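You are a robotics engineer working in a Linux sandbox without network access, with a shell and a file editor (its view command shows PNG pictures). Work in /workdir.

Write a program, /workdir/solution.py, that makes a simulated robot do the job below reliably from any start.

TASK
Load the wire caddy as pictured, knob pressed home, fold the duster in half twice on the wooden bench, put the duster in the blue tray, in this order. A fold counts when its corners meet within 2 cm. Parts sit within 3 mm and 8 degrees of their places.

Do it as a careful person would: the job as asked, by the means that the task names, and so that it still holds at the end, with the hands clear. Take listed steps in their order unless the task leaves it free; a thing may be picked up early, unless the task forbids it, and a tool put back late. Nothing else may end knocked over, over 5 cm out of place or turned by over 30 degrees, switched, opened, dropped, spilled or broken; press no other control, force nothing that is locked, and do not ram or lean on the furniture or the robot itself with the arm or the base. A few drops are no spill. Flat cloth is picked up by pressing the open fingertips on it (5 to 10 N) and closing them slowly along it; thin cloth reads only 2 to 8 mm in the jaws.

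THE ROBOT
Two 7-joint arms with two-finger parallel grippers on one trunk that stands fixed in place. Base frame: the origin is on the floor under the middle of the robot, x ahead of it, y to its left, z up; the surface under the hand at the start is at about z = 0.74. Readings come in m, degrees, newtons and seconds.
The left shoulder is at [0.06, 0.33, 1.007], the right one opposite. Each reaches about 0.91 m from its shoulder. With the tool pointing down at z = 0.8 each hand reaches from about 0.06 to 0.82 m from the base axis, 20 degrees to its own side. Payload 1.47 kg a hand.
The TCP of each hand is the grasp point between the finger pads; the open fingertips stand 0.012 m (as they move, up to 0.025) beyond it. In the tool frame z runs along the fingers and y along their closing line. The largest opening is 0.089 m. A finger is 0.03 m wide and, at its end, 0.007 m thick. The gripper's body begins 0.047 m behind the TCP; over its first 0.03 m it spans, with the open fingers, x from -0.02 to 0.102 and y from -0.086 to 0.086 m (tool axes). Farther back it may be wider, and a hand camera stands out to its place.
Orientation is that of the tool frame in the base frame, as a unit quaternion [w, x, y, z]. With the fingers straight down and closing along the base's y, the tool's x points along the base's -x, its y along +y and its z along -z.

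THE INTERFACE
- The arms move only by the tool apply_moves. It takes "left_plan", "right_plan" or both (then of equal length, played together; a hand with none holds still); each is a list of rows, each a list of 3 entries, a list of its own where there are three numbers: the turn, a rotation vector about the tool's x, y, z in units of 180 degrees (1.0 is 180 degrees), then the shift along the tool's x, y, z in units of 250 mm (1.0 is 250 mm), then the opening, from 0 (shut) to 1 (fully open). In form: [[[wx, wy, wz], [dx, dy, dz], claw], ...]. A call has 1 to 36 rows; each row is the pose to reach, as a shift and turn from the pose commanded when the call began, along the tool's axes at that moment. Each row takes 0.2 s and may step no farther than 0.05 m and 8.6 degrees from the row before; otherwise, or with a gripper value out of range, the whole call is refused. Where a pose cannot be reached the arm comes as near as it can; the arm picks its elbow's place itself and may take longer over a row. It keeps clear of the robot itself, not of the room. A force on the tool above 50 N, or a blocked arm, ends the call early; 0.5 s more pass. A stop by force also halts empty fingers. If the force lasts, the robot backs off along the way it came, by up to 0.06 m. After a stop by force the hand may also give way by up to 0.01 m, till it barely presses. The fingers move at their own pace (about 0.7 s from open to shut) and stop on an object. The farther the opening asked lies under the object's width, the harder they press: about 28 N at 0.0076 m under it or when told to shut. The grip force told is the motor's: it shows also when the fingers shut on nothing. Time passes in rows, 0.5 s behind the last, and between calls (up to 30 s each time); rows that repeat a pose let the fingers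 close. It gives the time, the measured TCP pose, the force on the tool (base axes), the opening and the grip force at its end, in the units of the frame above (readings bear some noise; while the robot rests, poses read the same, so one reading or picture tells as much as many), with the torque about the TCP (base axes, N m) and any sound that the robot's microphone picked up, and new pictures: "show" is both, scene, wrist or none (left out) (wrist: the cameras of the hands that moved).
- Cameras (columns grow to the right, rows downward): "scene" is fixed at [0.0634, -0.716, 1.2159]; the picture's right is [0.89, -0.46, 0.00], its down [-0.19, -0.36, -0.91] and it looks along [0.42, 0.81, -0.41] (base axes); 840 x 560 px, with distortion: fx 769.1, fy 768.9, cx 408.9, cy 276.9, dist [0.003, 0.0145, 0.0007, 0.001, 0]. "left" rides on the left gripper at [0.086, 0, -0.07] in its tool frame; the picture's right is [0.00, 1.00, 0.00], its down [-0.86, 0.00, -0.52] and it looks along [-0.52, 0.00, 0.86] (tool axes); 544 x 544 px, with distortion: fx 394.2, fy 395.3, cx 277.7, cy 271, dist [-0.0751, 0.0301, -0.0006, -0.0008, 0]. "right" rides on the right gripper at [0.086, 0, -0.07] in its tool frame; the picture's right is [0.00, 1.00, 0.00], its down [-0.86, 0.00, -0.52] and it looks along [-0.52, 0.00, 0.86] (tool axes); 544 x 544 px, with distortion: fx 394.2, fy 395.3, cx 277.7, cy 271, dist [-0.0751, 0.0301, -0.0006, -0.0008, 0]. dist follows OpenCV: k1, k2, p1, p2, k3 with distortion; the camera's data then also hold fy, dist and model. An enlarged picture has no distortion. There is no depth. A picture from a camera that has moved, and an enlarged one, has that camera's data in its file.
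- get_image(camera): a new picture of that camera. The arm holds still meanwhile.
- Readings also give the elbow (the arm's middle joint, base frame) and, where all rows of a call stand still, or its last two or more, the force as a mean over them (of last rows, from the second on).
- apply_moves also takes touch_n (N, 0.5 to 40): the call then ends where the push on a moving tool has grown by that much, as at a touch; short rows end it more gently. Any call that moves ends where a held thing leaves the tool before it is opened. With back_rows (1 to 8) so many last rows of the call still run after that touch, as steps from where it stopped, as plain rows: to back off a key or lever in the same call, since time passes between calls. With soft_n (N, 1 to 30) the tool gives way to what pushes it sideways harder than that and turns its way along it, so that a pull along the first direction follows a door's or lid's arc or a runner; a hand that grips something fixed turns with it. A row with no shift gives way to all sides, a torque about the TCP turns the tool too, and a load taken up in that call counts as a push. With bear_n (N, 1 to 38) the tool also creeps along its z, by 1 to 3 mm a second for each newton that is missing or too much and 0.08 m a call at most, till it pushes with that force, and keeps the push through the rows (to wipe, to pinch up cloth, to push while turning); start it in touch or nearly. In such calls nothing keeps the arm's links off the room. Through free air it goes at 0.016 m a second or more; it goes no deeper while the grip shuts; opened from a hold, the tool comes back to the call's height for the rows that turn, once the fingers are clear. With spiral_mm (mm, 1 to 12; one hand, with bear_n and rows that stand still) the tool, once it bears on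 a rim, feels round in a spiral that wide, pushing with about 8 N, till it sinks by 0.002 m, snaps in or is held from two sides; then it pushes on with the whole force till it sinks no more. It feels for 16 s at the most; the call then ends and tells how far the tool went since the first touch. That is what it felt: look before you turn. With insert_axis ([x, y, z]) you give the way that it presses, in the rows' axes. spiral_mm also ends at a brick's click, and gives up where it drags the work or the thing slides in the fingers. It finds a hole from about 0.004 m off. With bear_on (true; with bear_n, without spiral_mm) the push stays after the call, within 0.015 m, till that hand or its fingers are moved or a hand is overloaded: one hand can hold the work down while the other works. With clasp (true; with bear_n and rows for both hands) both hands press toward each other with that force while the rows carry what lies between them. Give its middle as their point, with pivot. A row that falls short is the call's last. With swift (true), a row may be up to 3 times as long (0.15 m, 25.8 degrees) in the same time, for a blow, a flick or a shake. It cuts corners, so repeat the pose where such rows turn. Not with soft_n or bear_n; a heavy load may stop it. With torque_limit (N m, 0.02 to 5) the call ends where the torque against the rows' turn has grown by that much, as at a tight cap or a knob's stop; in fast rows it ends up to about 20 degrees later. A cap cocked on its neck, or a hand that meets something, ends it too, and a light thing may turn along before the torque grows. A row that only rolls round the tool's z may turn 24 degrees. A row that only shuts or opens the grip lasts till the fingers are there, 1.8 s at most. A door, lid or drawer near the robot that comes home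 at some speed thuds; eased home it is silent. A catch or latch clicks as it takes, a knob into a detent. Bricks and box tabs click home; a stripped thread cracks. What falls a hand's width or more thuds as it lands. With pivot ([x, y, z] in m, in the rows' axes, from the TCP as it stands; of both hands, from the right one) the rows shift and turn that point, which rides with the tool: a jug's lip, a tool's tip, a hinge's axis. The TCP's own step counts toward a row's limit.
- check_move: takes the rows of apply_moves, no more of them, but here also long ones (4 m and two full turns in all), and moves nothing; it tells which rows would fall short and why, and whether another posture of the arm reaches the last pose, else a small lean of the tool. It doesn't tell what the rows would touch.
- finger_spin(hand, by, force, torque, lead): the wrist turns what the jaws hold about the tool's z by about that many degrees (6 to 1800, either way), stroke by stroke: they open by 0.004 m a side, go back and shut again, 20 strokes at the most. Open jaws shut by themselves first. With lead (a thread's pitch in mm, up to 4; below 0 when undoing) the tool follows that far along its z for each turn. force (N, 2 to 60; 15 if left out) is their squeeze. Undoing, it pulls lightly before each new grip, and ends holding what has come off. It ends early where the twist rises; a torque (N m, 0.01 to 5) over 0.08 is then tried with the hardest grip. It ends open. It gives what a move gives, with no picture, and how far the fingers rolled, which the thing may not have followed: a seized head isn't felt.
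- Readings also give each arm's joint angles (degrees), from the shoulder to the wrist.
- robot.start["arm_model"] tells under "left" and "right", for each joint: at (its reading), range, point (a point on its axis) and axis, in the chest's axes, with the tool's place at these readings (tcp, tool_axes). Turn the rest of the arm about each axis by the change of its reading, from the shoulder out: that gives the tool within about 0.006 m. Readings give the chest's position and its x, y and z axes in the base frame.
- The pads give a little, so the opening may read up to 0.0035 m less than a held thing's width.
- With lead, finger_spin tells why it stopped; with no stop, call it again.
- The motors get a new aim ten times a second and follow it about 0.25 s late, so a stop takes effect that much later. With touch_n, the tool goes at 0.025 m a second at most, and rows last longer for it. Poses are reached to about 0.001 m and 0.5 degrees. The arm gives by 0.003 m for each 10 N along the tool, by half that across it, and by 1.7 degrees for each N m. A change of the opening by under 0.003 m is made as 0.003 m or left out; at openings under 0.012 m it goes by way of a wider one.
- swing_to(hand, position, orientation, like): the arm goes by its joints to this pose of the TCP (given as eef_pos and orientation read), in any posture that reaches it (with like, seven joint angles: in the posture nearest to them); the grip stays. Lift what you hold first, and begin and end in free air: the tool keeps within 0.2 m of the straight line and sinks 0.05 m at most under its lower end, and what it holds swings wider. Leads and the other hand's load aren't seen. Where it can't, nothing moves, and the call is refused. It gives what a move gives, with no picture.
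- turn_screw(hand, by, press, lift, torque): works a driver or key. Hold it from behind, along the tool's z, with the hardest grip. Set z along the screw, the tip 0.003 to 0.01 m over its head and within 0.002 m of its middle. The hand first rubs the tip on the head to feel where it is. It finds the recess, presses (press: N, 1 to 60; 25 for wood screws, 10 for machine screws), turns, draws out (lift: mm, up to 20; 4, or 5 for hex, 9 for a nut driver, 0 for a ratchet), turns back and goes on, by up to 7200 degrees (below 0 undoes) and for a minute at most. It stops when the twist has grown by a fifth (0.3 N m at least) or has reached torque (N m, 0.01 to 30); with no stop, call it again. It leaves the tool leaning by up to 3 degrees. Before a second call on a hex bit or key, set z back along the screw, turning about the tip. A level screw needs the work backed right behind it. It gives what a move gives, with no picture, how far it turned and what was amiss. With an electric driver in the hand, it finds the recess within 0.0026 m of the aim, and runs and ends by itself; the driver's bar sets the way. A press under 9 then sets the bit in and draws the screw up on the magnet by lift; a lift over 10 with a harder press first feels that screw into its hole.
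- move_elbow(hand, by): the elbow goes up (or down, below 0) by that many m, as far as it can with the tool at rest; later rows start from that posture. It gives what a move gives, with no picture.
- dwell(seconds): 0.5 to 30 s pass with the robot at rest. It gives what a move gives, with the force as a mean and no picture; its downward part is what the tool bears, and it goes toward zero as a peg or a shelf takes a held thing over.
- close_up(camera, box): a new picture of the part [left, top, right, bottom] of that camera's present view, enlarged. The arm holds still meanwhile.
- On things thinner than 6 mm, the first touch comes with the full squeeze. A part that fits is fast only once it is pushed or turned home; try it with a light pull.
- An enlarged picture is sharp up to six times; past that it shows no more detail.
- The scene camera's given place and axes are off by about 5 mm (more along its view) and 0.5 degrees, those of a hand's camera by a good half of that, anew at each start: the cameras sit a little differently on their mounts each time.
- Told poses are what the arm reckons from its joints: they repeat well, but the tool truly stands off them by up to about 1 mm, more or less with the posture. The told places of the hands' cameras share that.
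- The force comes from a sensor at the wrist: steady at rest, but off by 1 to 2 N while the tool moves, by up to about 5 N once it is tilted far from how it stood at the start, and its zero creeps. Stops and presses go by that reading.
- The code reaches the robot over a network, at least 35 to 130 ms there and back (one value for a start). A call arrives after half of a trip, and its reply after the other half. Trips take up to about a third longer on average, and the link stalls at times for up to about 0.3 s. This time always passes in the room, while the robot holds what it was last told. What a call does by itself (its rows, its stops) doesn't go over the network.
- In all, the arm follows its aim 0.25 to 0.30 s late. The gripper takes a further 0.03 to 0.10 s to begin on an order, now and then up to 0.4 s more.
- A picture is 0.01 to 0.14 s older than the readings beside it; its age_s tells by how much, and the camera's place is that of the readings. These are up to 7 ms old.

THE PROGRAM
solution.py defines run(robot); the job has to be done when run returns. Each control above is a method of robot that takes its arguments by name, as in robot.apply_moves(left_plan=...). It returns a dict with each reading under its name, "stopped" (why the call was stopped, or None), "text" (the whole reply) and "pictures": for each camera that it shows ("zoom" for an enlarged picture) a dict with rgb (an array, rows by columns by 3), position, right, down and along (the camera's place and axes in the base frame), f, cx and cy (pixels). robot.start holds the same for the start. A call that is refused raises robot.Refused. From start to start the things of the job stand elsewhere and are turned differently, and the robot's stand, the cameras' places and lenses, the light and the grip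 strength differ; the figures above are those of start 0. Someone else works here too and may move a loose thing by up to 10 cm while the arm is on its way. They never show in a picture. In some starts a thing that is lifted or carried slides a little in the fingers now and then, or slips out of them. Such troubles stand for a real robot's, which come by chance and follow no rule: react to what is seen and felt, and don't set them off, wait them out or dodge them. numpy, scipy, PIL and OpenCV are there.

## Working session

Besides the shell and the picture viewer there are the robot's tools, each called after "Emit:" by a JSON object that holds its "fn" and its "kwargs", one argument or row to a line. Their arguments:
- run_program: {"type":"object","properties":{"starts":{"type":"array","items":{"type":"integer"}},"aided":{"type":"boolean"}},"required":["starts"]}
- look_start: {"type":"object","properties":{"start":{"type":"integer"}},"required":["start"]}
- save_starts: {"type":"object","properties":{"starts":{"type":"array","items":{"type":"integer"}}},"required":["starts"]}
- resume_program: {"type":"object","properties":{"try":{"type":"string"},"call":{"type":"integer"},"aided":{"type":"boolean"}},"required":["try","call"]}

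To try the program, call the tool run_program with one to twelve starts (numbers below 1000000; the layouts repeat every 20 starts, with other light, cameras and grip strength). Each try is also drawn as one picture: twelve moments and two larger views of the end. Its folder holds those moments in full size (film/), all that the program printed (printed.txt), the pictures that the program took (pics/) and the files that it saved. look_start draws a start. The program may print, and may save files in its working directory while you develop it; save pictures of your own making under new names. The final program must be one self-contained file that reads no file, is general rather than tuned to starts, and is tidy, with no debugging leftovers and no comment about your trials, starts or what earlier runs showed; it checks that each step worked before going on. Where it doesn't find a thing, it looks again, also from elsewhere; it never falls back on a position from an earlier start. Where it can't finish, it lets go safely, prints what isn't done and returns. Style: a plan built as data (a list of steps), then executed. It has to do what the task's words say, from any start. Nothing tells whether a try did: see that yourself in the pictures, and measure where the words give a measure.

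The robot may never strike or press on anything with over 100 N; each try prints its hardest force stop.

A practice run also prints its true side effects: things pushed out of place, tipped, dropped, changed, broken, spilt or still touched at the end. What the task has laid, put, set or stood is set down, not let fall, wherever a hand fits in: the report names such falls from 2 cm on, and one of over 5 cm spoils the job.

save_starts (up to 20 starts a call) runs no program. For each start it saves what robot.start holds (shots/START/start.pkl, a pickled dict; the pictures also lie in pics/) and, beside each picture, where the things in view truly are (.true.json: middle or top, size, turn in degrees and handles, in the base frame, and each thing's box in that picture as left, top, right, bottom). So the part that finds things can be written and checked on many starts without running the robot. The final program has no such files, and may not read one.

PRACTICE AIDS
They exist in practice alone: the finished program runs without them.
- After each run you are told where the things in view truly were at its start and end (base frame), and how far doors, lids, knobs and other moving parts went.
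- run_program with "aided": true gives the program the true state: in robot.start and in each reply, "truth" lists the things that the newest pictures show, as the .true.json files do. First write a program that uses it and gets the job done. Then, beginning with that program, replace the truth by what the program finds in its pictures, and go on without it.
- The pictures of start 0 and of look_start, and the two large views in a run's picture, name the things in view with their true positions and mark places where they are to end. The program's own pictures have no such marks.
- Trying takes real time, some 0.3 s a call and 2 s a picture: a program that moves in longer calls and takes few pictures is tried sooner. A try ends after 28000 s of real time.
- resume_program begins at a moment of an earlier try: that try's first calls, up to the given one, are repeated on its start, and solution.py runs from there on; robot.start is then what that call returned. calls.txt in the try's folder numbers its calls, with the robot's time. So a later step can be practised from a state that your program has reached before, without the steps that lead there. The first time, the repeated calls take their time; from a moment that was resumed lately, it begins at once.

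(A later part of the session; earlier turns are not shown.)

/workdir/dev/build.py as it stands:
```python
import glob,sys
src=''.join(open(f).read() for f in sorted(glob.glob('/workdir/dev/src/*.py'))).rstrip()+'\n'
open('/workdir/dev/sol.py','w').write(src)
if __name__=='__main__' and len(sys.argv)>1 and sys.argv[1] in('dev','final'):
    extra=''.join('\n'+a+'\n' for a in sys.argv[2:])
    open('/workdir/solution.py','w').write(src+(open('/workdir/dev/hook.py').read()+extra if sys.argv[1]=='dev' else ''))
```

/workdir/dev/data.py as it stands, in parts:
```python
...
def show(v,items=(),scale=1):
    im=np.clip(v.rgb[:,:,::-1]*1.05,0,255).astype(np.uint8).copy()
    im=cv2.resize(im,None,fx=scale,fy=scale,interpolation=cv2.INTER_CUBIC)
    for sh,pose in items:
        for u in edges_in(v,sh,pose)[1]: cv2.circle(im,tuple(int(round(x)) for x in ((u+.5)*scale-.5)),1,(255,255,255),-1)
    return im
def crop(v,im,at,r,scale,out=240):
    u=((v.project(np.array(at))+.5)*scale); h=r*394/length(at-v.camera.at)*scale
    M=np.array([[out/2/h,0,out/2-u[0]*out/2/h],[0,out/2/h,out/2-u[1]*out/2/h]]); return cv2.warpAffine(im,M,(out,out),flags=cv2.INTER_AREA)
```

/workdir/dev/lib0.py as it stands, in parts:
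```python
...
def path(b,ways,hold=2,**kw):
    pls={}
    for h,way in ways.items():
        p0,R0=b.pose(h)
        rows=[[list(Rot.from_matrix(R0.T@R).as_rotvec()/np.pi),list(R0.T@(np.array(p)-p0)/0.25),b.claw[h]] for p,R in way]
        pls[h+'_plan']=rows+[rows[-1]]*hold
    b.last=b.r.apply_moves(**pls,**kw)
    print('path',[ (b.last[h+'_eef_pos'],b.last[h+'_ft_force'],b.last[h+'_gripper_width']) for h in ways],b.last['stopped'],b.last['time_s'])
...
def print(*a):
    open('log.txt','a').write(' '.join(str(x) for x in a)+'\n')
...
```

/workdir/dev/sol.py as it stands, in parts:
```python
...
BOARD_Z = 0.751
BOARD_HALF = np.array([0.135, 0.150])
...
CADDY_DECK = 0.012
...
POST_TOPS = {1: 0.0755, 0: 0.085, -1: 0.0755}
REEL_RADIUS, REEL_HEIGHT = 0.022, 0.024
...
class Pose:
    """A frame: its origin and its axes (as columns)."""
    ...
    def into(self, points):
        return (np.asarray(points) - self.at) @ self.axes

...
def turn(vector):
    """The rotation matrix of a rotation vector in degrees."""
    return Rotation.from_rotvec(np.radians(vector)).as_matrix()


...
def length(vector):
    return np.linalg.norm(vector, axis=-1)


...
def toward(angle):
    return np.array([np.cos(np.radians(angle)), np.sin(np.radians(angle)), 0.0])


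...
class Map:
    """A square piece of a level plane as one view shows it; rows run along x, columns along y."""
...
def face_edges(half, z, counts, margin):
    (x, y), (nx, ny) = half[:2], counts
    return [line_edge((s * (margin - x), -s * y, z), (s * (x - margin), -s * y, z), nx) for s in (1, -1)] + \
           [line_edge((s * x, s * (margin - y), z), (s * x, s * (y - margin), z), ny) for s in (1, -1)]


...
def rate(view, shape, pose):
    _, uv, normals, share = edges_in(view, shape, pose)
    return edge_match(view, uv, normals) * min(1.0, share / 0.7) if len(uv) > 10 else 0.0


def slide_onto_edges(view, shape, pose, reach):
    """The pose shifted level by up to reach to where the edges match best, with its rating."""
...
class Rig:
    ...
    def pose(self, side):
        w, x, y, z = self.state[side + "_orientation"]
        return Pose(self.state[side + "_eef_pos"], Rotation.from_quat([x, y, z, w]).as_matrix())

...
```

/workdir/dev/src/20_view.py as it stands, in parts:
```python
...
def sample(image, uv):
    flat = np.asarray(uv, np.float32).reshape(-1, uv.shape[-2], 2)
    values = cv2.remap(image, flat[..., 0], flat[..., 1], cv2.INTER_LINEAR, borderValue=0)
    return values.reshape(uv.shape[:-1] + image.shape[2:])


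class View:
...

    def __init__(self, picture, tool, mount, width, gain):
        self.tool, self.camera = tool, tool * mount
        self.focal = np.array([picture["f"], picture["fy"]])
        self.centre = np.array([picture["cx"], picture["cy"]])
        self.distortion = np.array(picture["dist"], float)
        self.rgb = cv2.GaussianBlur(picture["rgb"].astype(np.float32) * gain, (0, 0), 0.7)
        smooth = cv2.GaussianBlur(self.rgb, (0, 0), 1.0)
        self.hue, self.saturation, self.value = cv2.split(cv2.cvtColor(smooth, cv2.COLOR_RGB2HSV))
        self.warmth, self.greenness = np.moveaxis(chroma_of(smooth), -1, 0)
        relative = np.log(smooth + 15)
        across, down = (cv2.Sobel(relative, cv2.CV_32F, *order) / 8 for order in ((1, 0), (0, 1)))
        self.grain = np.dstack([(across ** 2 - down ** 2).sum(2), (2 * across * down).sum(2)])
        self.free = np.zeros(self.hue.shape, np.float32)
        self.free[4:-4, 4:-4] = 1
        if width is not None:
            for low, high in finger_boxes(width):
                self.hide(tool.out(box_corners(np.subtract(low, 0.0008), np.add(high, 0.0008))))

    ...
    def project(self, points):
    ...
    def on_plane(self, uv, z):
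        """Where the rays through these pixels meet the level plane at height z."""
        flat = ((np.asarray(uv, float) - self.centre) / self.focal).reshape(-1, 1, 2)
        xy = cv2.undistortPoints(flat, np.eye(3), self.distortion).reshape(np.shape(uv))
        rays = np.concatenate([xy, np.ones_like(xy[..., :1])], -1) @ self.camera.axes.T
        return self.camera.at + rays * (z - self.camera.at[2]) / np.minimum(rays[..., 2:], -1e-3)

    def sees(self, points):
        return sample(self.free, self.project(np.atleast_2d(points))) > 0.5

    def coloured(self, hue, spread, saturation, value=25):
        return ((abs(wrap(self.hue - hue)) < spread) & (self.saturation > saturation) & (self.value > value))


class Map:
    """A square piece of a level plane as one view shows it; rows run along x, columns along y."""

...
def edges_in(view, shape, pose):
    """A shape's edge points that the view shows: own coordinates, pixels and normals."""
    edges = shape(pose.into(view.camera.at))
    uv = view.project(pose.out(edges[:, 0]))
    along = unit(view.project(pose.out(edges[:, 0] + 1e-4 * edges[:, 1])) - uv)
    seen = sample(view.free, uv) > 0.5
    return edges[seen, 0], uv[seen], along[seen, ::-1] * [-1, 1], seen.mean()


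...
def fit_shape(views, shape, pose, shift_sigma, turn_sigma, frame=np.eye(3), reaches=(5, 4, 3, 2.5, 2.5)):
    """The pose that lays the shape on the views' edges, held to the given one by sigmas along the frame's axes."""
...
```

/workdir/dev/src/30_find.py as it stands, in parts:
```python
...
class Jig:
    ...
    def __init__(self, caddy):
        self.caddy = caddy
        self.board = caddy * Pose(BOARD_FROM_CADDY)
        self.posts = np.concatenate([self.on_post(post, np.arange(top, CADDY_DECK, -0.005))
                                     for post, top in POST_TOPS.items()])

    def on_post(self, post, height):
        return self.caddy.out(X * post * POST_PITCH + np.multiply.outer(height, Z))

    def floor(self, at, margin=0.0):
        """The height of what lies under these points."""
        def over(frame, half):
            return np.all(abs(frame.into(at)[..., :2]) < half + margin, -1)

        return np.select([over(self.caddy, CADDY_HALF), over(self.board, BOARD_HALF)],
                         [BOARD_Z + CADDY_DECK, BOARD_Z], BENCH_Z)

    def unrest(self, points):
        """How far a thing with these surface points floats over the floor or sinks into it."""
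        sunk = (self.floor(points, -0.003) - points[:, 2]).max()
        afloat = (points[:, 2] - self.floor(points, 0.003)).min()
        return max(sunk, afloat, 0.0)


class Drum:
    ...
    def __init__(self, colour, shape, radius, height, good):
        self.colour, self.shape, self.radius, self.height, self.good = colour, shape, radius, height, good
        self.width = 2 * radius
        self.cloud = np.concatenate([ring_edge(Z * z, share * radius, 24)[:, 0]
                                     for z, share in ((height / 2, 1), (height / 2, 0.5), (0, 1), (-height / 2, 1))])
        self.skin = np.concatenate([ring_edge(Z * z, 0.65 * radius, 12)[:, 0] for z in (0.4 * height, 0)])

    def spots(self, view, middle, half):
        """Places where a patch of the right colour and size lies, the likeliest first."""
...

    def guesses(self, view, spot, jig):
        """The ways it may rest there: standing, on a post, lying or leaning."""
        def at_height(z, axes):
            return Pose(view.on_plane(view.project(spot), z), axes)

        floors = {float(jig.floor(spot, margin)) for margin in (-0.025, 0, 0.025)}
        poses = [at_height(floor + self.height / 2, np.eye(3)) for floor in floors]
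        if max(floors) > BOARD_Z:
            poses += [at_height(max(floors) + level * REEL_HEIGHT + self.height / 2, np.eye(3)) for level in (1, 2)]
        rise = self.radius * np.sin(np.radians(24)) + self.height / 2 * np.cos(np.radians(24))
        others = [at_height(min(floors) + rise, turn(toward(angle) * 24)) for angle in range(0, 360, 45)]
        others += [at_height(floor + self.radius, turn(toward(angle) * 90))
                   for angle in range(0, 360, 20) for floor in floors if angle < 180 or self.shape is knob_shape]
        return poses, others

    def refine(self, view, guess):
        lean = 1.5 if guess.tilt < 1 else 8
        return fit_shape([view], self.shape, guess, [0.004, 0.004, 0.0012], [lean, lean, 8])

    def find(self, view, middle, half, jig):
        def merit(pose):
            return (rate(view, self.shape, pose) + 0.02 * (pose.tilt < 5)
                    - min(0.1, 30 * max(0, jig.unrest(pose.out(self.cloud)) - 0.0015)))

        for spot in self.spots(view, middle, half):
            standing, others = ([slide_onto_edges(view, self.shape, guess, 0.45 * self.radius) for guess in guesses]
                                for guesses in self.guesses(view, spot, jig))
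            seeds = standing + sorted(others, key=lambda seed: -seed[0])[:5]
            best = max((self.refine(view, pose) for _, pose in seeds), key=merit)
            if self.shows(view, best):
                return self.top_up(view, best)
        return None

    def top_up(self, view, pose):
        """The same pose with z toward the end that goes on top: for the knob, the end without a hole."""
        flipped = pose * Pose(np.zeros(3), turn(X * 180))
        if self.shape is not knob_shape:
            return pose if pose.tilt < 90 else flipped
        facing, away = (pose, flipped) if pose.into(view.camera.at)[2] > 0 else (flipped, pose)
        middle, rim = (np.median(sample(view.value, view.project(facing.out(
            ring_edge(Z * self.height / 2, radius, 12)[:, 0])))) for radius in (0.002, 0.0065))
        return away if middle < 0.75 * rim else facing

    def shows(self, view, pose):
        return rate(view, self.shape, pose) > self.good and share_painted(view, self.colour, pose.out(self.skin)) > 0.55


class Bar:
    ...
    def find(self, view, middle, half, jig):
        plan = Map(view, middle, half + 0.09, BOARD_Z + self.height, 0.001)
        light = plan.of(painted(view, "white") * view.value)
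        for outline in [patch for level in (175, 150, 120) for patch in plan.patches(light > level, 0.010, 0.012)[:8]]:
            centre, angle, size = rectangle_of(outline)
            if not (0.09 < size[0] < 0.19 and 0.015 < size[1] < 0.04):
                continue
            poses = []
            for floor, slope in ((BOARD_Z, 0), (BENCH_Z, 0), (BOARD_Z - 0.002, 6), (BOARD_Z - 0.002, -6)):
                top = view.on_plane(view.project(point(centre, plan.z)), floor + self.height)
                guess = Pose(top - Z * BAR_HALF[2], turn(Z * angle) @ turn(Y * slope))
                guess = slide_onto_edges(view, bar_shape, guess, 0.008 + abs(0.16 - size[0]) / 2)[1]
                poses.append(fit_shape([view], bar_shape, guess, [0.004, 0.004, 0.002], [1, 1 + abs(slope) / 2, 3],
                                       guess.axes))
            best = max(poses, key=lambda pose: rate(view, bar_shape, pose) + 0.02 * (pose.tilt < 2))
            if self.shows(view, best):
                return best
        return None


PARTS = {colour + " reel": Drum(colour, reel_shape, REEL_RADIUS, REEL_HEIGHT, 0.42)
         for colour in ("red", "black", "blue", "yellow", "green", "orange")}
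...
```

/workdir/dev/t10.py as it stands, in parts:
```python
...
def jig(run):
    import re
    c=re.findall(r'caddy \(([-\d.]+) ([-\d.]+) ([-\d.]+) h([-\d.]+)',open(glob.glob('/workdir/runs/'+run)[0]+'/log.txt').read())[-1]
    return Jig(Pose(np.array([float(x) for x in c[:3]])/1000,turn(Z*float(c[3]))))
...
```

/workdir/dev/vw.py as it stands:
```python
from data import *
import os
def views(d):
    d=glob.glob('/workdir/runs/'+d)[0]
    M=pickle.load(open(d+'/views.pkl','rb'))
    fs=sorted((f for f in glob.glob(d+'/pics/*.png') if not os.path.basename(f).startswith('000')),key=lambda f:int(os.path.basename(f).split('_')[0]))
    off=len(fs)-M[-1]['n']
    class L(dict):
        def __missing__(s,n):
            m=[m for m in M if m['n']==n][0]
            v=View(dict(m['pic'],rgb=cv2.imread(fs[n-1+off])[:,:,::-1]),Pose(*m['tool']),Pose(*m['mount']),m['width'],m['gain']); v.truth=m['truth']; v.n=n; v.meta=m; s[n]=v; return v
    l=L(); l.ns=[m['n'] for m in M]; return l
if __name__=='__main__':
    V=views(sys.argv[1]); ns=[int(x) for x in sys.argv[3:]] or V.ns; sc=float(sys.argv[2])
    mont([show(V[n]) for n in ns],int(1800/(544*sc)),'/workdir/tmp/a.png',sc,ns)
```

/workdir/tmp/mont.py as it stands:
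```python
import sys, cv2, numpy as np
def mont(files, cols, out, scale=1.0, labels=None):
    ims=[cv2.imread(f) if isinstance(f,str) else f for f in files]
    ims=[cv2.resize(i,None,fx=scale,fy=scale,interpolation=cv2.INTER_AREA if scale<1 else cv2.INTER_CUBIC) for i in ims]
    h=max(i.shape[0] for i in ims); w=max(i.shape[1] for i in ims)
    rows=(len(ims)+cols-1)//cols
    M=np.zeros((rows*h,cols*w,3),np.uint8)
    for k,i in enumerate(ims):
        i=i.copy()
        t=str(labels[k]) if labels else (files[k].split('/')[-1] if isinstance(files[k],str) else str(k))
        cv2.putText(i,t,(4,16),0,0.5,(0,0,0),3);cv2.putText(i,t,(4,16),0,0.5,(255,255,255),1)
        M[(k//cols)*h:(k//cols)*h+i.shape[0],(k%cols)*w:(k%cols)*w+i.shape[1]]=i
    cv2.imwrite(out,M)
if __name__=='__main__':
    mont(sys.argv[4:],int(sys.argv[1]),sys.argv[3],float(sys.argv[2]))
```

View /workdir/start0/pics/000_scene.png

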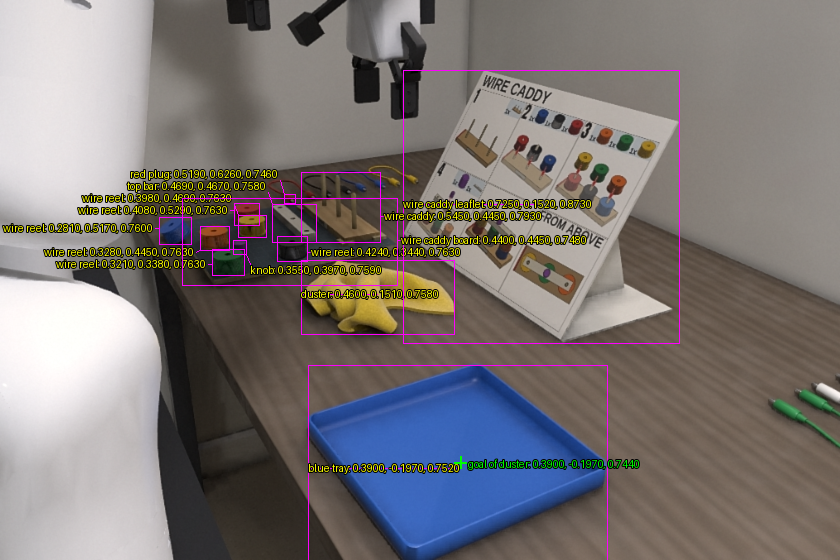

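```bash
cd /workdir/dev && for s in 41 43 45; do awk '/STEP knob on/{p=1} /STEP duster spread/{p=0} p' /workdir/runs/014_start$s/log.txt | grep -E "find|!!|take|measure_hold|set_down|seen_at|best_grip|STEP" | cut -c1-170 | head -48; echo; done
```

```text
 240.9 === STEP knob on the middle post real 552
 240.9 best_grip knob -> <364.2 492.6 770.9 y92 l15.0,0.5>
 246.9 find purple V30 (364.2 488.1 750.2 h1.9 l81.3,2.3) err [-0.8 -0.9  0.2] tilt 90 r0.51
 246.9 best_grip knob -> <364.1 490.8 771.1 y92 l15.0,0.4>
 250.5 !! take SETBACK the fingers met something beside the knob
 254.2 !! FAILED Setback('the fingers met something beside the knob')
 254.2 === STEP knob on the middle post real 572
 259.4 find purple V31 (364.5 488.4 751.9 h-1.7 l4.0,7.1) err [-0.5 -0.6  1.9] tilt 90 r0.57
 259.4 best_grip knob -> <367.0 494.0 772.2 y-90 l4.0,7.1>
 262.8 find purple V32 (364.8 489.4 750.0 h2.0 l-89.9,-3.2) err [-0.2  0.4 -0. ] tilt 90 r0.60
 262.8 best_grip knob -> <364.5 497.4 769.5 y-88 l0.0,0.0>
 271.1 take knob -> <-7.7 -0.0 19.5 y-91 l0.1,-89.8>
 281.5 set_down knob -> None
 281.5 best_grip knob -> <448.7 345.3 779.5 y-90 l0.0,0.0>
 284.6 find purple V33 (445.2 341.0 759.7 h-1.0 l0.1,0.1) err [ 0.2 -0.   0.7] tilt 0 r0.70
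 284.6 best_grip knob -> <445.2 341.0 779.7 y-90 l0.0,0.0>
 291.7 take knob -> <-0.6 0.0 20.3 y-89 l0.3,-0.3>
 293.9 measure_hold knob -> <-1.9 -0.0 21.6 y-89 l0.6,0.4>
 302.9 seen_at knob -> (544.5 346.1 834.9 h90.1 l0.6,0.1)
 302.9 === STEP knob pressed home real 673
 309.7 seen_at knob -> (545.2 346.4 835.2 h90.1 l0.1,0.1)
 309.7 !! press_knob SETBACK the knob is not home
 312.6 !! FAILED Setback('the knob is not home')
 312.6 === STEP knob pressed home real 696
 320.0 seen_at knob -> (545.3 346.0 834.2 h90.1 l0.3,0.3)

 271.1 === STEP knob on the middle post real 578
 271.1 best_grip knob -> <383.7 433.5 779.4 y-90 l0.0,0.0>
 273.7 find purple V41 (383.2 439.1 760.4 h68.9 l-0.9,86.3) err [ 2.2  6.1 10.4] tilt 90 r0.59
 273.7 best_grip knob -> <387.2 439.1 779.9 y-179 l0.0,0.0>
 278.1 find purple V42 (387.7 433.1 759.1 h-0.0 l-0.5,-0.9) err [6.7 0.1 9.1] tilt 90 r0.48
 278.1 best_grip knob -> <387.7 433.1 779.1 y-90 l0.0,0.0>
 282.6 find purple V43 (381.7 438.8 760.4 h102.3 l-0.4,87.7) err [ 0.7  5.8 10.4] tilt 90 r0.41
 282.6 best_grip knob -> <385.7 438.9 779.9 y-180 l0.0,0.0>
 286.9 find purple V44 (387.0 433.2 758.5 h-0.5 l0.9,-0.6) err [6.  0.2 8.5] tilt 90 r0.47
 286.9 best_grip knob -> <387.0 433.2 778.5 y-90 l0.0,0.0>
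 296.7 take knob -> <0.2 0.0 19.3 y-89 l-1.3,0.8>
 298.7 measure_hold knob -> <1.6 -0.4 19.6 y-89 l-0.7,14.9>
 308.4 set_down knob -> None
 308.4 best_grip knob -> <519.5 395.0 779.5 y-90 l0.0,0.0>
 310.0 find purple V46 (519.3 388.0 761.8 h80.9 l-0.5,-88.5) err [ 0.3 -0.   0.8] tilt 90 r0.58
 310.0 best_grip knob -> <515.3 388.0 781.3 y-0 l0.0,0.0>
 314.3 find purple V47 (519.1 387.1 761.8 h-88.1 l0.1,-89.7) err [ 0.1 -0.9  0.8] tilt 90 r0.63
 314.3 best_grip knob -> <515.1 387.1 781.3 y0 l0.0,0.0>
 321.4 take knob -> <-4.0 -0.0 20.0 y10 l0.3,-89.4>
 333.5 set_down knob -> None
 333.5 best_grip knob -> <549.6 395.2 779.5 y-90 l0.0,0.0>
 336.6 find purple V48 (545.0 391.5 760.1 h4.0 l0.4,0.1) err [ 1.  -0.5  1.1] tilt 0 r0.70
 336.6 best_grip knob -> <545.0 391.5 780.1 y-90 l0.0,0.0>
 344.3 take knob -> <0.4 -0.0 19.9 y-94 l0.1,0.5>
 345.7 measure_hold knob -> <-0.3 -0.1 20.6 y-94 l0.3,1.0>
 354.5 seen_at knob -> (646.3 394.8 836.1 h89.9 l0.8,0.2)
 354.5 === STEP knob pressed home real 758
 361.0 seen_at knob -> (647.2 394.9 834.9 h90.0 l0.7,0.2)
 361.0 !! press_knob SETBACK the knob is not home
 363.9 !! FAILED Setback('the knob is not home')
 363.9 === STEP knob pressed home real 784
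 370.4 seen_at knob -> (647.4 395.0 834.9 h90.0 l0.6,0.3)
 370.4 !! press_knob SETBACK the knob is not home
 373.2 !! FAILED Setback('the knob is not home')
 373.2 === STEP knob pressed home real 806
 379.5 seen_at knob -> (647.6 395.2 835.0 h90.0 l0.6,0.3)
 379.5 !! press_knob SETBACK the knob is not home
 382.3 !! FAILED Setback('the knob is not home')

 207.6 === STEP knob on the middle post real 490
 207.6 best_grip knob -> <532.8 154.4 773.5 y-90 l-25.7,-6.8>
 210.3 find purple V29 None 
 210.3 !! take SETBACK the knob is no longer where it was
 213.8 !! FAILED Setback('the knob is no longer where it was')
 213.8 === STEP knob on the middle post real 499
 215.8 find purple V30 (535.3 149.5 752.1 h4.9 l-21.6,-0.1) err [ 1.3 -1.5  4.1] tilt 0 r0.77
 215.8 best_grip knob -> <535.2 153.6 772.0 y-90 l-21.6,-0.1>
 219.4 find purple V31 (534.2 165.3 758.8 h2.6 l-1.1,-0.6) err [ 0.2 14.3 10.8] tilt 0 r0.49
 219.4 best_grip knob -> <534.2 165.3 778.8 y-90 l0.0,0.0>
 221.5 find purple V32 (535.1 149.1 751.4 h3.4 l-28.0,-4.0) err [ 1.1 -1.9  3.4] tilt 0 r0.60
 221.5 best_grip knob -> <533.5 156.6 772.8 y-90 l-28.0,-4.0>
 224.8 find purple V33 (534.1 150.9 748.7 h-0.6 l-0.7,-0.5) err [ 0.1 -0.1  0.7] tilt 0 r0.52
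 224.8 best_grip knob -> <534.1 143.9 768.7 y-90 l0.0,0.0>
 228.7 find purple V34 (533.6 157.5 759.0 h-1.7 l-1.5,-0.1) err [-0.4  6.5 11. ] tilt 0 r0.54
 228.7 best_grip knob -> <533.6 157.5 779.0 y-75 l0.0,0.0>
 236.2 take knob -> <-0.3 -0.0 19.8 y-73 l0.3,-1.4>
 237.9 measure_hold knob -> <-10.6 -0.1 31.8 y-73 l0.7,0.4>
 246.9 seen_at knob -> (644.6 295.9 835.7 h90.3 l0.5,0.1)
 246.9 === STEP knob pressed home real 568
 253.7 seen_at knob -> (645.4 296.1 834.7 h90.3 l0.4,0.2)
```

```bash
cd /workdir/dev && cat data.py t3.py t10.py; ls /workdir/shots
```

```text
import sys,pickle,glob,numpy as np,cv2
sys.path.insert(0,'/workdir/tmp'); sys.path.insert(0,'/workdir/dev')
exec(open('/workdir/dev/build.py').read())
from sol import *
from mont import mont
def tool_of(p,side='left'):
    ax=np.array([p['right'],p['down'],p['along']]).T
    return Pose(p['last'][side+'_eef_pos'],Rotation.from_matrix(ax@CAMERA_AXES.T).as_matrix())
def load_run(d,names):
    ps=[pickle.load(open(f'{d}/{n}.pkl','rb')) for n in names]
    mount=find_mount(ps[:3]); gain=white_balance(ps[0]['rgb'])
    vs=[View(p,tool_of(p),mount,FULL_WIDTH,gain) for p in ps]
    for v,p in zip(vs,ps): v.truth=p['truth']
    return mount,gain,vs
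def runs():
    for s in (1,6,7): yield s,load_run(f'/workdir/runs/005_start{s}',['survey','cad90','cad20','part0','part1','part2'])
    for s in (4,5,9,12): yield s,load_run(f'/workdir/runs/006_start{s}',[f'v{k}' for k in range(11)])
def show(v,items=(),scale=1):
    im=np.clip(v.rgb[:,:,::-1]*1.05,0,255).astype(np.uint8).copy()
    im=cv2.resize(im,None,fx=scale,fy=scale,interpolation=cv2.INTER_CUBIC)
    for sh,pose in items:
        for u in edges_in(v,sh,pose)[1]: cv2.circle(im,tuple(int(round(x)) for x in ((u+.5)*scale-.5)),1,(255,255,255),-1)
    return im
def crop(v,im,at,r,scale,out=240):
    u=((v.project(np.array(at))+.5)*scale); h=r*394/length(at-v.camera.at)*scale
    M=np.array([[out/2/h,0,out/2-u[0]*out/2/h],[0,out/2/h,out/2-u[1]*out/2/h]]); return cv2.warpAffine(im,M,(out,out),flags=cv2.INTER_AREA)
from data import *
import time
np.set_printoptions(precision=1,suppress=True,linewidth=150)
ims=[];labs=[]
for s,(mount,gain,vs) in runs():
    v=vs[0]; g=lambda n:[t for t in v.truth if t['name']==n]
    t0=time.time()
    caddy=find_caddy(v,np.array([.5,.35])); jig=Jig(caddy); board=jig.board
    ct=np.r_[g('wire caddy')[0]['centre'][:2],BOARD_Z]
    print(s,'board',(board.at-g('wire caddy board')[0]['centre'])*1000,round(heading(board.axes[:,0]),1),'caddy',(caddy.at-ct)*1000,round(heading(caddy.axes[:,0]),1),round(rate(v,caddy_shape,caddy),2),round(time.time()-t0,2))
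    if len(vs)==6:
        for use in ([1],[2],[1,2]):
            c=fit_shape([vs[k] for k in use],caddy_shape,caddy,[.004,.004,.002],LEVEL+[2]); print('    caddy',use,(c.at-ct)*1000,round(heading(c.axes[:,0]),2),round(rate(vs[use[0]],caddy_shape,c),2))
    T=g('wire reel')+g('top bar')+g('knob')
    for (name,part),t in zip(PARTS.items(),T):
        row=[]
        for k,w in enumerate(vs[:6]):
            c=np.array(t['centre'])
            if not w.sees(c+part.cloud).mean()>0.9 or (k and length(c-w.camera.at)>0.24): continue
            t0=time.time(); p=part.find(w,board.at if k==0 else c,0.36 if k==0 else 0.12,jig)
            row.append('%d:None'%k if p is None else '%d:%s t%d r%.2f'%(k,(p.at-c)*1000,p.tilt,rate(w,part.shape,p)))
            if (p is None or t['tilt'] or name=='black reel') and len(ims)<40:
                ims.append(crop(w,show(w,[(part.shape,p)] if p else [],3),c,0.04 if name!='knob' else 0.022,3,220)); labs.append(f'{s} {k} {name}')
        print('  ',name[:6],t['tilt'],' | '.join(row))
mont(ims,8,'/workdir/tmp/a.png',1,labs)
from vw import *
import time
def jig(run):
    import re
    c=re.findall(r'caddy \(([-\d.]+) ([-\d.]+) ([-\d.]+) h([-\d.]+)',open(glob.glob('/workdir/runs/'+run)[0]+'/log.txt').read())[-1]
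    return Jig(Pose(np.array([float(x) for x in c[:3]])/1000,turn(Z*float(c[3]))))
if __name__=='__main__':
  for run,jr in (('012_start20',)*2,('012_start22',)*2,('012_start35',)*2,('013_start22','012_start22')):
    V=views(run); J=jig(jr); tr=None
    for n in V.ns:
        v=V[n]; T=[t for t in v.truth if t['name']=='blue tray']
        if T:
            t0=time.time(); c=np.array(T[0].get('centre',T[0].get('top'))); r=find_tray(v,c+[.02,.02,0],J)
            print(run,n,'tray',None if r is None else (np.round((r.at-c)[:2]*1000),round(heading(r.axes[:,0]))),T[0]['yaw'],'%.1fs'%(time.time()-t0))
        if v.camera.at[2]>1.1 and n>5 or run[:3]=='013' and n in(1,5,9):
            c,w=find_cloth(v,v.camera.at,.75)
            if c is not None and w: print(run,n,'cloth',np.round(c.size*1000),'creased %.3f'%c.creased)
0
1
10
11
12
13
14
15
16
17
18
19
2
3
4
5
6
7
8
9
```

```bash
cd /workdir/dev && python3 - <<'E'
import re
p='src/30_find.py'; s=open(p).read()
s=s.replace('''        self.posts = np.concatenate([self.on_post(post, np.arange(top, CADDY_DECK, -0.005))
                                     for post, top in POST_TOPS.items()])
''','''        self.posts = np.concatenate([self.on_post(post, np.arange(top, CADDY_DECK, -0.005))
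                                     for post, top in POST_TOPS.items()])
        self.edge = self.board.out(np.concatenate(face_edges(BOARD_HALF, -0.0025, (50, 50), 0))[:, 0])
''')
s=s.replace('''        afloat = (points[:, 2] - self.floor(points, 0.003)).min()
        return max(sunk, afloat, 0.0)
''','''        afloat = (points[:, 2] - self.floor(points, 0.003)).min()
        unpropped = points[:, 2].min() - self.floor(points.mean(0), 0.001)
        return max(sunk, afloat, unpropped, 0.0)
''')
s=s.replace('''    def find(self, view, middle, half, jig):
        def merit(pose):
            return (rate(view, self.shape, pose) + 0.02 * (pose.tilt < 5)
                    - min(0.1, 30 * max(0, jig.unrest(pose.out(self.cloud)) - 0.0015)))
''','''    def find(self, view, middle, half, jig, earlier=()):
        """Its pose in the view; earlier views from elsewhere help to tell how high it stands."""
        def merit(pose):
            return (rate(view, self.shape, pose) + 0.02 * (pose.tilt < 5)
                    + sum(0.5 * slide_onto_edges(other, self.shape, pose, 0.0015)[0] for other in earlier)
                    - min(0.1, 30 * max(0, jig.unrest(pose.out(self.cloud)) - 0.0015)))
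''')
s=s.replace('''    def find(self, view, middle, half, jig):
        plan = Map(view, middle, half + 0.09''','''    def find(self, view, middle, half, jig, earlier=()):
        plan = Map(view, middle, half + 0.09''')
s=s.replace('''            best = max(poses, key=lambda pose: rate(view, bar_shape, pose) + 0.02 * (pose.tilt < 2))
''','''            best = max(poses, key=lambda pose: rate(view, bar_shape, pose) + 0.02 * (pose.tilt < 2)
                       + sum(0.5 * slide_onto_edges(other, bar_shape, pose, 0.0015)[0] for other in earlier))
''')
open(p,'w').write(s)
E
cat > t11.py <<'E'
from t10 import *
import re,sys
from multiprocessing import Pool
def one(run):
    out=[]
    V=views(run); J=jig(run); seen={}
    for l in open(glob.glob('/workdir/runs/'+run)[0]+'/log.txt'):
        m=re.search(r'find (\w+) V(\d+) (None|\(([-\d.]+) ([-\d.]+))',l)
        if not m: continue
        col,n=m[1],int(m[2]); v=V[n]
        name=[k for k,p in PARTS.items() if p.colour==col][0]; part=PARTS[name]
        T=[t for t in v.truth if t['name']==('knob' if name=='knob' else 'top bar' if name=='top bar' else 'wire reel')]
        far=v.camera.at[2]>1.05
        prev=seen.get(name,[])
        mid=J.board.at if far else prev[-1][1].at
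        res=[]
        for early in ((),[p[0] for p in prev[-2:]]):
            r=part.find(v,mid,0.36 if far else 0.13,J,early)
            if r is None or not T: res.append((99,'None')); continue
            t=min(T,key=lambda t:length(r.at-t['centre'])); e=(r.at-t['centre'])*1000
            res.append((length(e)+abs(min(r.tilt,180-r.tilt)-min(t['tilt'],180-t['tilt']))/5,'%s t%d/%d'%(np.round(e),r.tilt,t['tilt'])))
        if r is not None: seen.setdefault(name,[]).append((v,r))
        out.append((run,name,n,far,res))
    return out
if __name__=='__main__':
    R=[os.path.basename(d) for p in sys.argv[1:] for d in sorted(glob.glob('/workdir/runs/'+p))]
    O=sum(Pool(8).map(one,R),[])
    for run,name,n,far,res in O:
        if max(res[0][0],res[1][0])>(9 if far else 4): print(run,name,n,'far' if far else '',res[0][1],'|',res[1][1])
    print(len(O))
E
nproc; time python3 t11.py '014*' '012*'
```

```text
2multiprocessing.pool.RemoteTraceback: 
"""
Traceback (most recent call last):
  File "/workdir/dev/t11.py", line 15, in one
    mid=J.board.at if far else prev[-1][1].at
                               ~~~~^^^^
IndexError: list index out of range
"""

The above exception was the direct cause of the following exception:

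Traceback (most recent call last):
  File "/workdir/dev/t11.py", line 27, in <module>
    O=sum(Pool(8).map(one,R),[])
          ~~~~~~~~~~~^^^^^^^
IndexError: list index out of range

real	2m4.545s
user	3m21.770s
sys	0m6.505s
```

```bash
cd /workdir/dev && for s in 40 41 43 44 45 46 47 50; do awk '/STEP knob pressed/{p++} /STEP duster spread/{p=9} p==1' /workdir/runs/014_start$s/log.txt | grep -E "touch_n|seen_at" | cut -c1-250 | head -3; done; grep -h -i "knob" /workdir/runs/014_start40/printed.txt | head
```

```text
 279.3    mv l <546.4 445.6 866.6 y-90 l0.0,-0.5> F[-10.8, -2.9, 27.9] w0.0 {'touch_n': 34}  heard:snap
 281.4 seen_at knob -> (546.7 443.8 835.2 h90.0 l-0.1,0.5)
 307.6    mv l <546.4 344.7 866.1 y-90 l0.2,-0.6> F[-11.0, -1.5, 29.5] w0.0 {'touch_n': 34}  heard:snap
 309.7 seen_at knob -> (545.2 346.4 835.2 h90.1 l0.1,0.1)
 359.0    mv l <647.5 394.7 867.4 y-90 l-0.0,-0.5> F[-11.2, -1.0, 27.1] w0.0 {'touch_n': 34}  heard:snap
 361.0 seen_at knob -> (647.2 394.9 834.9 h90.0 l0.7,0.2)
 227.8    mv l <597.0 345.9 865.9 y-90 l0.2,-0.6> F[-10.2, 1.5, 29.5] w0.0 {'touch_n': 34}  heard:snap
 229.8 seen_at knob -> (595.0 346.0 833.6 h89.9 l0.4,0.3)
 251.3    mv l <646.8 295.8 866.5 y-90 l0.2,-0.6> F[-9.1, 1.5, 23.8] w0.0 {'touch_n': 34}  heard:snap
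 253.7 seen_at knob -> (645.4 296.1 834.7 h90.3 l0.4,0.2)
 274.3    mv l <546.3 445.7 866.6 y-90 l-0.0,-0.3> F[-10.3, -3.5, 28.9] w0.0 {'touch_n': 34}  heard:snap
 276.2 seen_at knob -> (545.2 447.2 835.3 h90.1 l0.4,0.1)
 240.2    mv l <696.4 445.8 866.6 y-90 l0.0,-0.3> F[-8.6, -0.7, 23.4] w0.0 {'touch_n': 34}  heard:snap
 242.3 seen_at knob -> (695.3 446.0 834.9 h90.1 l0.5,0.1)
 267.2    mv l <546.9 395.0 866.8 y-90 l0.2,-0.5> F[-10.7, -1.1, 27.8] w0.0 {'touch_n': 34}  heard:snap
 269.4 seen_at knob -> (546.0 395.3 835.0 h89.8 l0.3,0.2)
Stopped, because the knob is not home. Not done: knob pressed home; duster spread flat; duster folded once; duster folded twice; duster in the tray; duster seen folded in the tray, hands clear.
```

```bash
cd /workdir/dev && sed -i 's/mid=J.board.at if far else prev\[-1\]\[1\].at/far=far or not prev; mid=J.board.at if far else prev[-1][1].at/; s/Pool(8)/Pool(2)/' t11.py && sed -i "s/        if not m: continue/        if not m or m[1] not in os.environ.get('COL',m[1]): continue/" t11.py && time COL=purple python3 t11.py '014*' '012*'
```

```text
014_start41 knob 31 far [-0. -1.  2.] t7/90 | [-1.  1. -0.] t97/90
014_start41 knob 33  None | None
014_start43 knob 4 far [-2. -0.  2.] t18/90 | [-2. -0.  2.] t18/90
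014_start43 knob 20 far [-1. -0. -1.] t1/90 | [-1. -0. -1.] t1/90
014_start43 knob 25 far [-1. -0. -1.] t1/90 | [-1. -0. -1.] t1/90
014_start43 knob 42  [ 0. -0. -1.] t1/90 | [ 0. -0. -1.] t1/90
014_start43 knob 44  [-0. -0. -1.] t1/90 | [-0. -0. -1.] t1/90
014_start43 knob 46  None | None
014_start43 knob 47  None | None
014_start43 knob 48  None | None
014_start44 knob 4 far [-2. -3.  2.] t29/90 | [-2. -3.  2.] t29/90
014_start44 knob 29  None | None
014_start45 knob 4 far [ 1. -2.  4.] t21/0 | [ 1. -2.  4.] t21/0
014_start45 knob 29  None | [ 0. -0.  1.] t0/0
014_start45 knob 31  [ 0. 14. 11.] t1/0 | [-0. -0.  0.] t0/0
014_start45 knob 32  [ 1. -2.  3.] t28/0 | [ 1. -2.  3.] t28/0
014_start45 knob 34  [-0.  0.  5.] t23/0 | [-0.  0.  2.] t0/0
014_start46 knob 7 far [-0.  1.  0.] t1/0 | [ 3. -7. -7.] t26/0
014_start47 knob 4 far [-0. -0. -2.] t0/90 | [-0. -0. -2.] t0/90
014_start47 knob 29  None | None
43
real	0m30.788s
user	0m40.846s
sys	0m2.147s
```

```bash
cd /workdir/dev && cat > t12.py <<'E'
import glob,cv2,numpy as np,os
for d in sorted(glob.glob('/workdir/runs/01[245]*')):
    fs=sorted(glob.glob(d+'/pics/*.png'),key=lambda f:int(os.path.basename(f).split('_')[0]))
    r=[]
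    for f in fs:
        if 'scene' in f: continue
        im=cv2.imread(f); c=((im.max(2)>=253)&(im.min(2)<170)).mean()
        if c>0.004: r.append('%s:%.3f'%(os.path.basename(f)[:5],c))
    print(d[-11:],len(fs),' '.join(r))
E
python3 t12.py
```

```text
012_start20 23 000_l:0.005 005_l:0.052 009_l:0.013 012_l:0.044 032_l:0.062 052_l:0.161 055_l:0.007 062_l:0.034 071_l:0.082 076_l:0.259
012_start22 27 059_l:0.007 073_l:0.035 085_l:0.005
012_start35 23 020_l:0.010 057_l:0.005 078_l:0.005
014_start40 37 
014_start41 60 000_l:0.015 014_l:0.010 029_l:0.005 047_l:0.010 049_l:0.020 067_l:0.009 081_l:0.010 098_l:0.006 105_l:0.011 112_l:0.015 145_l:0.010 147_l:0.007 251_l:0.019 258_l:0.004 273_l:0.006
014_start43 56 
014_start44 58 005_l:0.007 007_l:0.014 009_l:0.022 014_l:0.023 022_l:0.009 029_l:0.026 039_l:0.019 050_l:0.014 067_l:0.034 075_l:0.039 082_l:0.022 085_l:0.014 099_l:0.023 101_l:0.019 109_l:0.011 116_l:0.016 118_l:0.004 156_l:0.010 175_l:0.039 189_l:0.051 193_l:0.012 196_l:0.027 199_l:0.005 203_l:0.068 204_l:0.060 207_l:0.012 211_l:0.041 214_l:0.009 217_l:0.037 224_l:0.065 225_l:0.052 228_l:0.007
014_start45 61 
014_start46 70 
014_start47 56 022_l:0.005 032_l:0.004 076_l:0.012 120_l:0.011 157_l:0.005 176_l:0.028 188_l:0.044 203_l:0.053 216_l:0.023 219_l:0.005 231_l:0.051 232_l:0.046 238_l:0.027 243_l:0.059 248_l:0.024 254_l:0.033 259_l:0.008 264_l:0.049 270_l:0.049 275_l:0.058
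014_start50 58 145_l:0.009
015_start22 7 
```

```bash
cd /workdir/dev && cat > t13.py <<'E'
from t10 import *
ims=[];labs=[]
for run,ns in (('014_start43',(4,25,41,42,43,44)),('014_start41',(4,30,31,32)),('014_start45',(4,29,30,31,32,34)),('014_start44',(4,28)),('014_start47',(4,28))):
    V=views(run); J=jig(run)
    for n in ns:
        v=V[n]; T=[t for t in v.truth if t['name']=='knob']
        if not T: continue
        c=np.array(T[0]['centre']); r=PARTS['knob'].find(v,c,0.05,J)
        ims.append(crop(v,show(v,[(knob_shape,r)] if r else [],6),c,0.022,6,260)); labs.append(f'{run[-2:]} V{n} t{T[0]["tilt"]} '+('' if r is None else '%d r%.2f'%(r.tilt,rate(v,knob_shape,r))))
mont(ims,7,'/workdir/tmp/a.png',1,labs)
E
python3 t13.py
```

```text
(no output)
```

View /workdir/tmp/a.png

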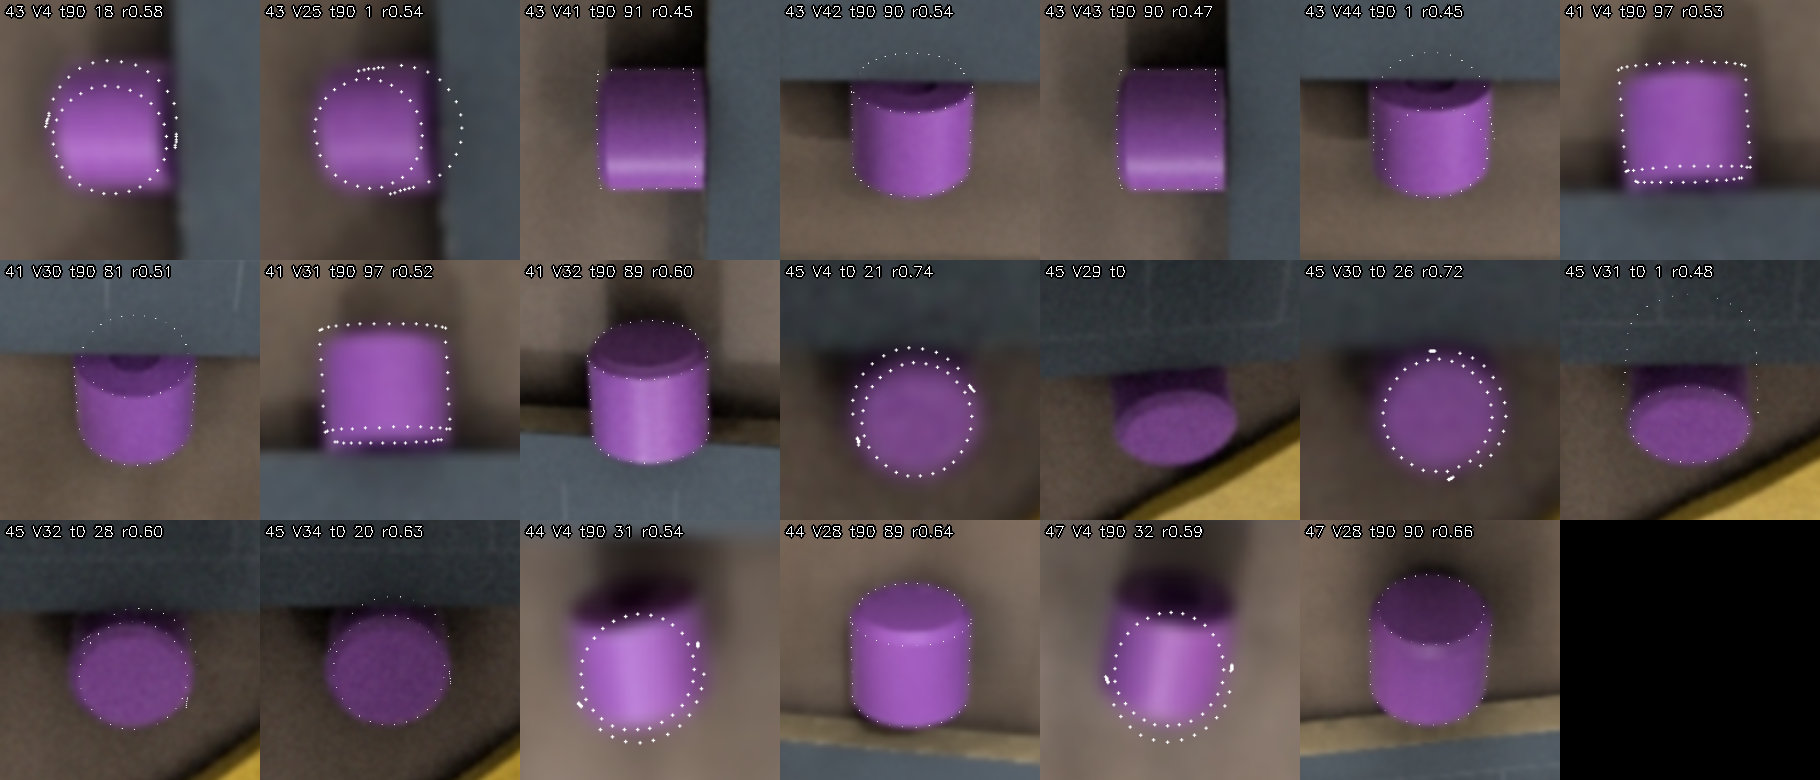

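```bash
cd /workdir/dev && python3 - <<'E'
p='src/20_view.py'; s=open(p).read()
s=s.replace('''    def __init__(self, picture, tool, mount, width, gain):
        self.tool, self.camera = tool, tool * mount
''','''    def __init__(self, picture, tool, mount, width, gain, board=None):
        self.tool, self.camera, self.board = tool, tool * mount, board
''')
s=s.replace('''    def sees(self, points):
        return sample(self.free, self.project(np.atleast_2d(points))) > 0.5
''','''    def sees(self, points):
        """Which points are in the picture, and behind neither the fingers nor the board's edge."""
        seen = sample(self.free, self.project(points)) > 0.5
        if self.board is None:
            return seen
        eye, points = self.board.into(self.camera.at), self.board.into(points)
        crossing = eye + (points - eye) * eye[2] / (eye[2] - points[:, 2:])
        return seen & ((points[:, 2] > -0.002) | np.any(abs(crossing[:, :2]) > BOARD_HALF, 1))
''')
s=s.replace('''    seen = sample(view.free, uv) > 0.5
    return edges[seen, 0]''','''    seen = view.sees(pose.out(edges[:, 0]))
    return edges[seen, 0]''')
open(p,'w').write(s)
p='src/30_find.py'; s=open(p).read()
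a=s.index('    def guesses(self'); b=s.index('    def top_up(self')
s=s[:a]+'''    def guesses(self, view, spot, jig):
        """The ways it may rest there, in three groups: standing or on a post, leaning, lying."""
        def at_height(z, axes):
            return Pose(view.on_plane(view.project(spot), z), axes)

        floors = {float(jig.floor(spot, margin)) for margin in (-0.025, 0, 0.025)}
        levels = [max(floors) + level * REEL_HEIGHT for level in (1, 2) if max(floors) > BOARD_Z]
        rise = self.radius * np.sin(np.radians(24)) + self.height / 2 * np.cos(np.radians(24))
        return ([at_height(floor + self.height / 2, np.eye(3)) for floor in list(floors) + levels],
                [at_height(min(floors) + rise, turn(toward(angle) * 24)) for angle in range(0, 360, 45)],
                [at_height(floor + self.radius, turn(toward(angle) * 90))
                 for angle in range(0, 360 if self.shape is knob_shape else 180, 20) for floor in floors])

    def refine(self, view, guess):
        lean = 1.5 if guess.tilt < 1 else 8
        return fit_shape([view], self.shape, guess, [0.004, 0.004, 0.0012], [lean, lean, 8])

    def find(self, view, middle, half, jig, earlier=()):
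        """Its pose in the view. Earlier pairs of a view and a pose help to tell how it rests."""
        def merit(pose):
            return (rate(view, self.shape, pose) + 0.03 * (pose.tilt < 5)
                    + sum(0.5 * slide_onto_edges(other, self.shape, pose, 0.0015)[0] for other, _ in earlier)
                    - min(0.1, 30 * max(0, jig.unrest(pose.out(self.cloud)) - 0.0015)))

        for spot in self.spots(view, middle, half):
            seeds = [pose for _, pose in earlier if length(pose.at - spot) < 0.04]
            for guesses, count in zip(self.guesses(view, spot, jig), (5, 2, 5)):
                slid = [slide_onto_edges(view, self.shape, guess, 0.004 + self.radius / 4) for guess in guesses]
                seeds += [pose for _, pose in sorted(slid, key=lambda seed: -seed[0])[:count]]
            best = max((self.refine(view, pose) for pose in seeds), key=merit)
            if self.shows(view, best):
                return self.top_up(view, best)
        return None

'''+s[b:]
s=s.replace("bar_shape, pose, 0.0015)[0] for other in earlier","bar_shape, pose, 0.0015)[0] for other, _ in earlier")
open(p,'w').write(s)
E
sed -i 's/col,n=m\[1\],int(m\[2\]); v=V\[n\]/col,n=m[1],int(m[2]); v=V[n]; v.board=J.board/; s/\[p\[0\] for p in prev\[-2:\]\]/prev[-2:]/' t11.py; sed -i "s/v=V\[n\]; T=/v=V[n]; v.board=J.board; T=/" t13.py; grep -n "sees(" src/*.py; time COL=purple python3 t11.py '014*' '012*'; python3 t13.py
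```

```text
src/20_view.py:73:    def sees(self, points):
src/20_view.py:214:    seen = view.sees(pose.out(edges[:, 0]))
src/30_find.py:24:    points = points[view.sees(points)]
src/60_duster.py:109:    return cloth, view.sees(halo).mean() > 0.99
014_start41 knob 30 far [-1.  1. -0.] t0/90 | [-1.  1. -0.] t0/90
014_start41 knob 33  None | None
014_start43 knob 4 far [-1.  0. -1.] t0/90 | [-1.  0. -1.] t0/90
014_start43 knob 20 far [-1. -0. -2.] t0/90 | [-1. -0. -2.] t0/90
014_start43 knob 25 far [-1. -0. -1.] t0/90 | [-1. -0. -1.] t0/90
014_start43 knob 43  [ 1. -0.  0.] t43/90 | [2. 1. 1.] t91/90
014_start43 knob 46  None | None
014_start43 knob 47  None | None
014_start43 knob 48  None | None
014_start44 knob 4 far [-1. -3.  2.] t31/90 | [-1. -3.  2.] t31/90
014_start44 knob 29  None | None
014_start45 knob 4 far [ 1. -4.  4.] t29/0 | [ 1. -4.  4.] t29/0
014_start45 knob 31  [-0.  5.  4.] t5/0 | [-0.  1.  1.] t1/0
014_start45 knob 32  [0. 0. 2.] t1/0 | [0. 1. 4.] t16/0
014_start46 knob 7 far [-0.  1.  0.] t1/0 | [ 4. -6. -7.] t23/0
014_start47 knob 4 far [-0. -0. -2.] t0/90 | [-0. -0. -2.] t0/90
014_start47 knob 29  None | None
43
real	0m34.050s
user	0m53.028s
sys	0m2.276s
```

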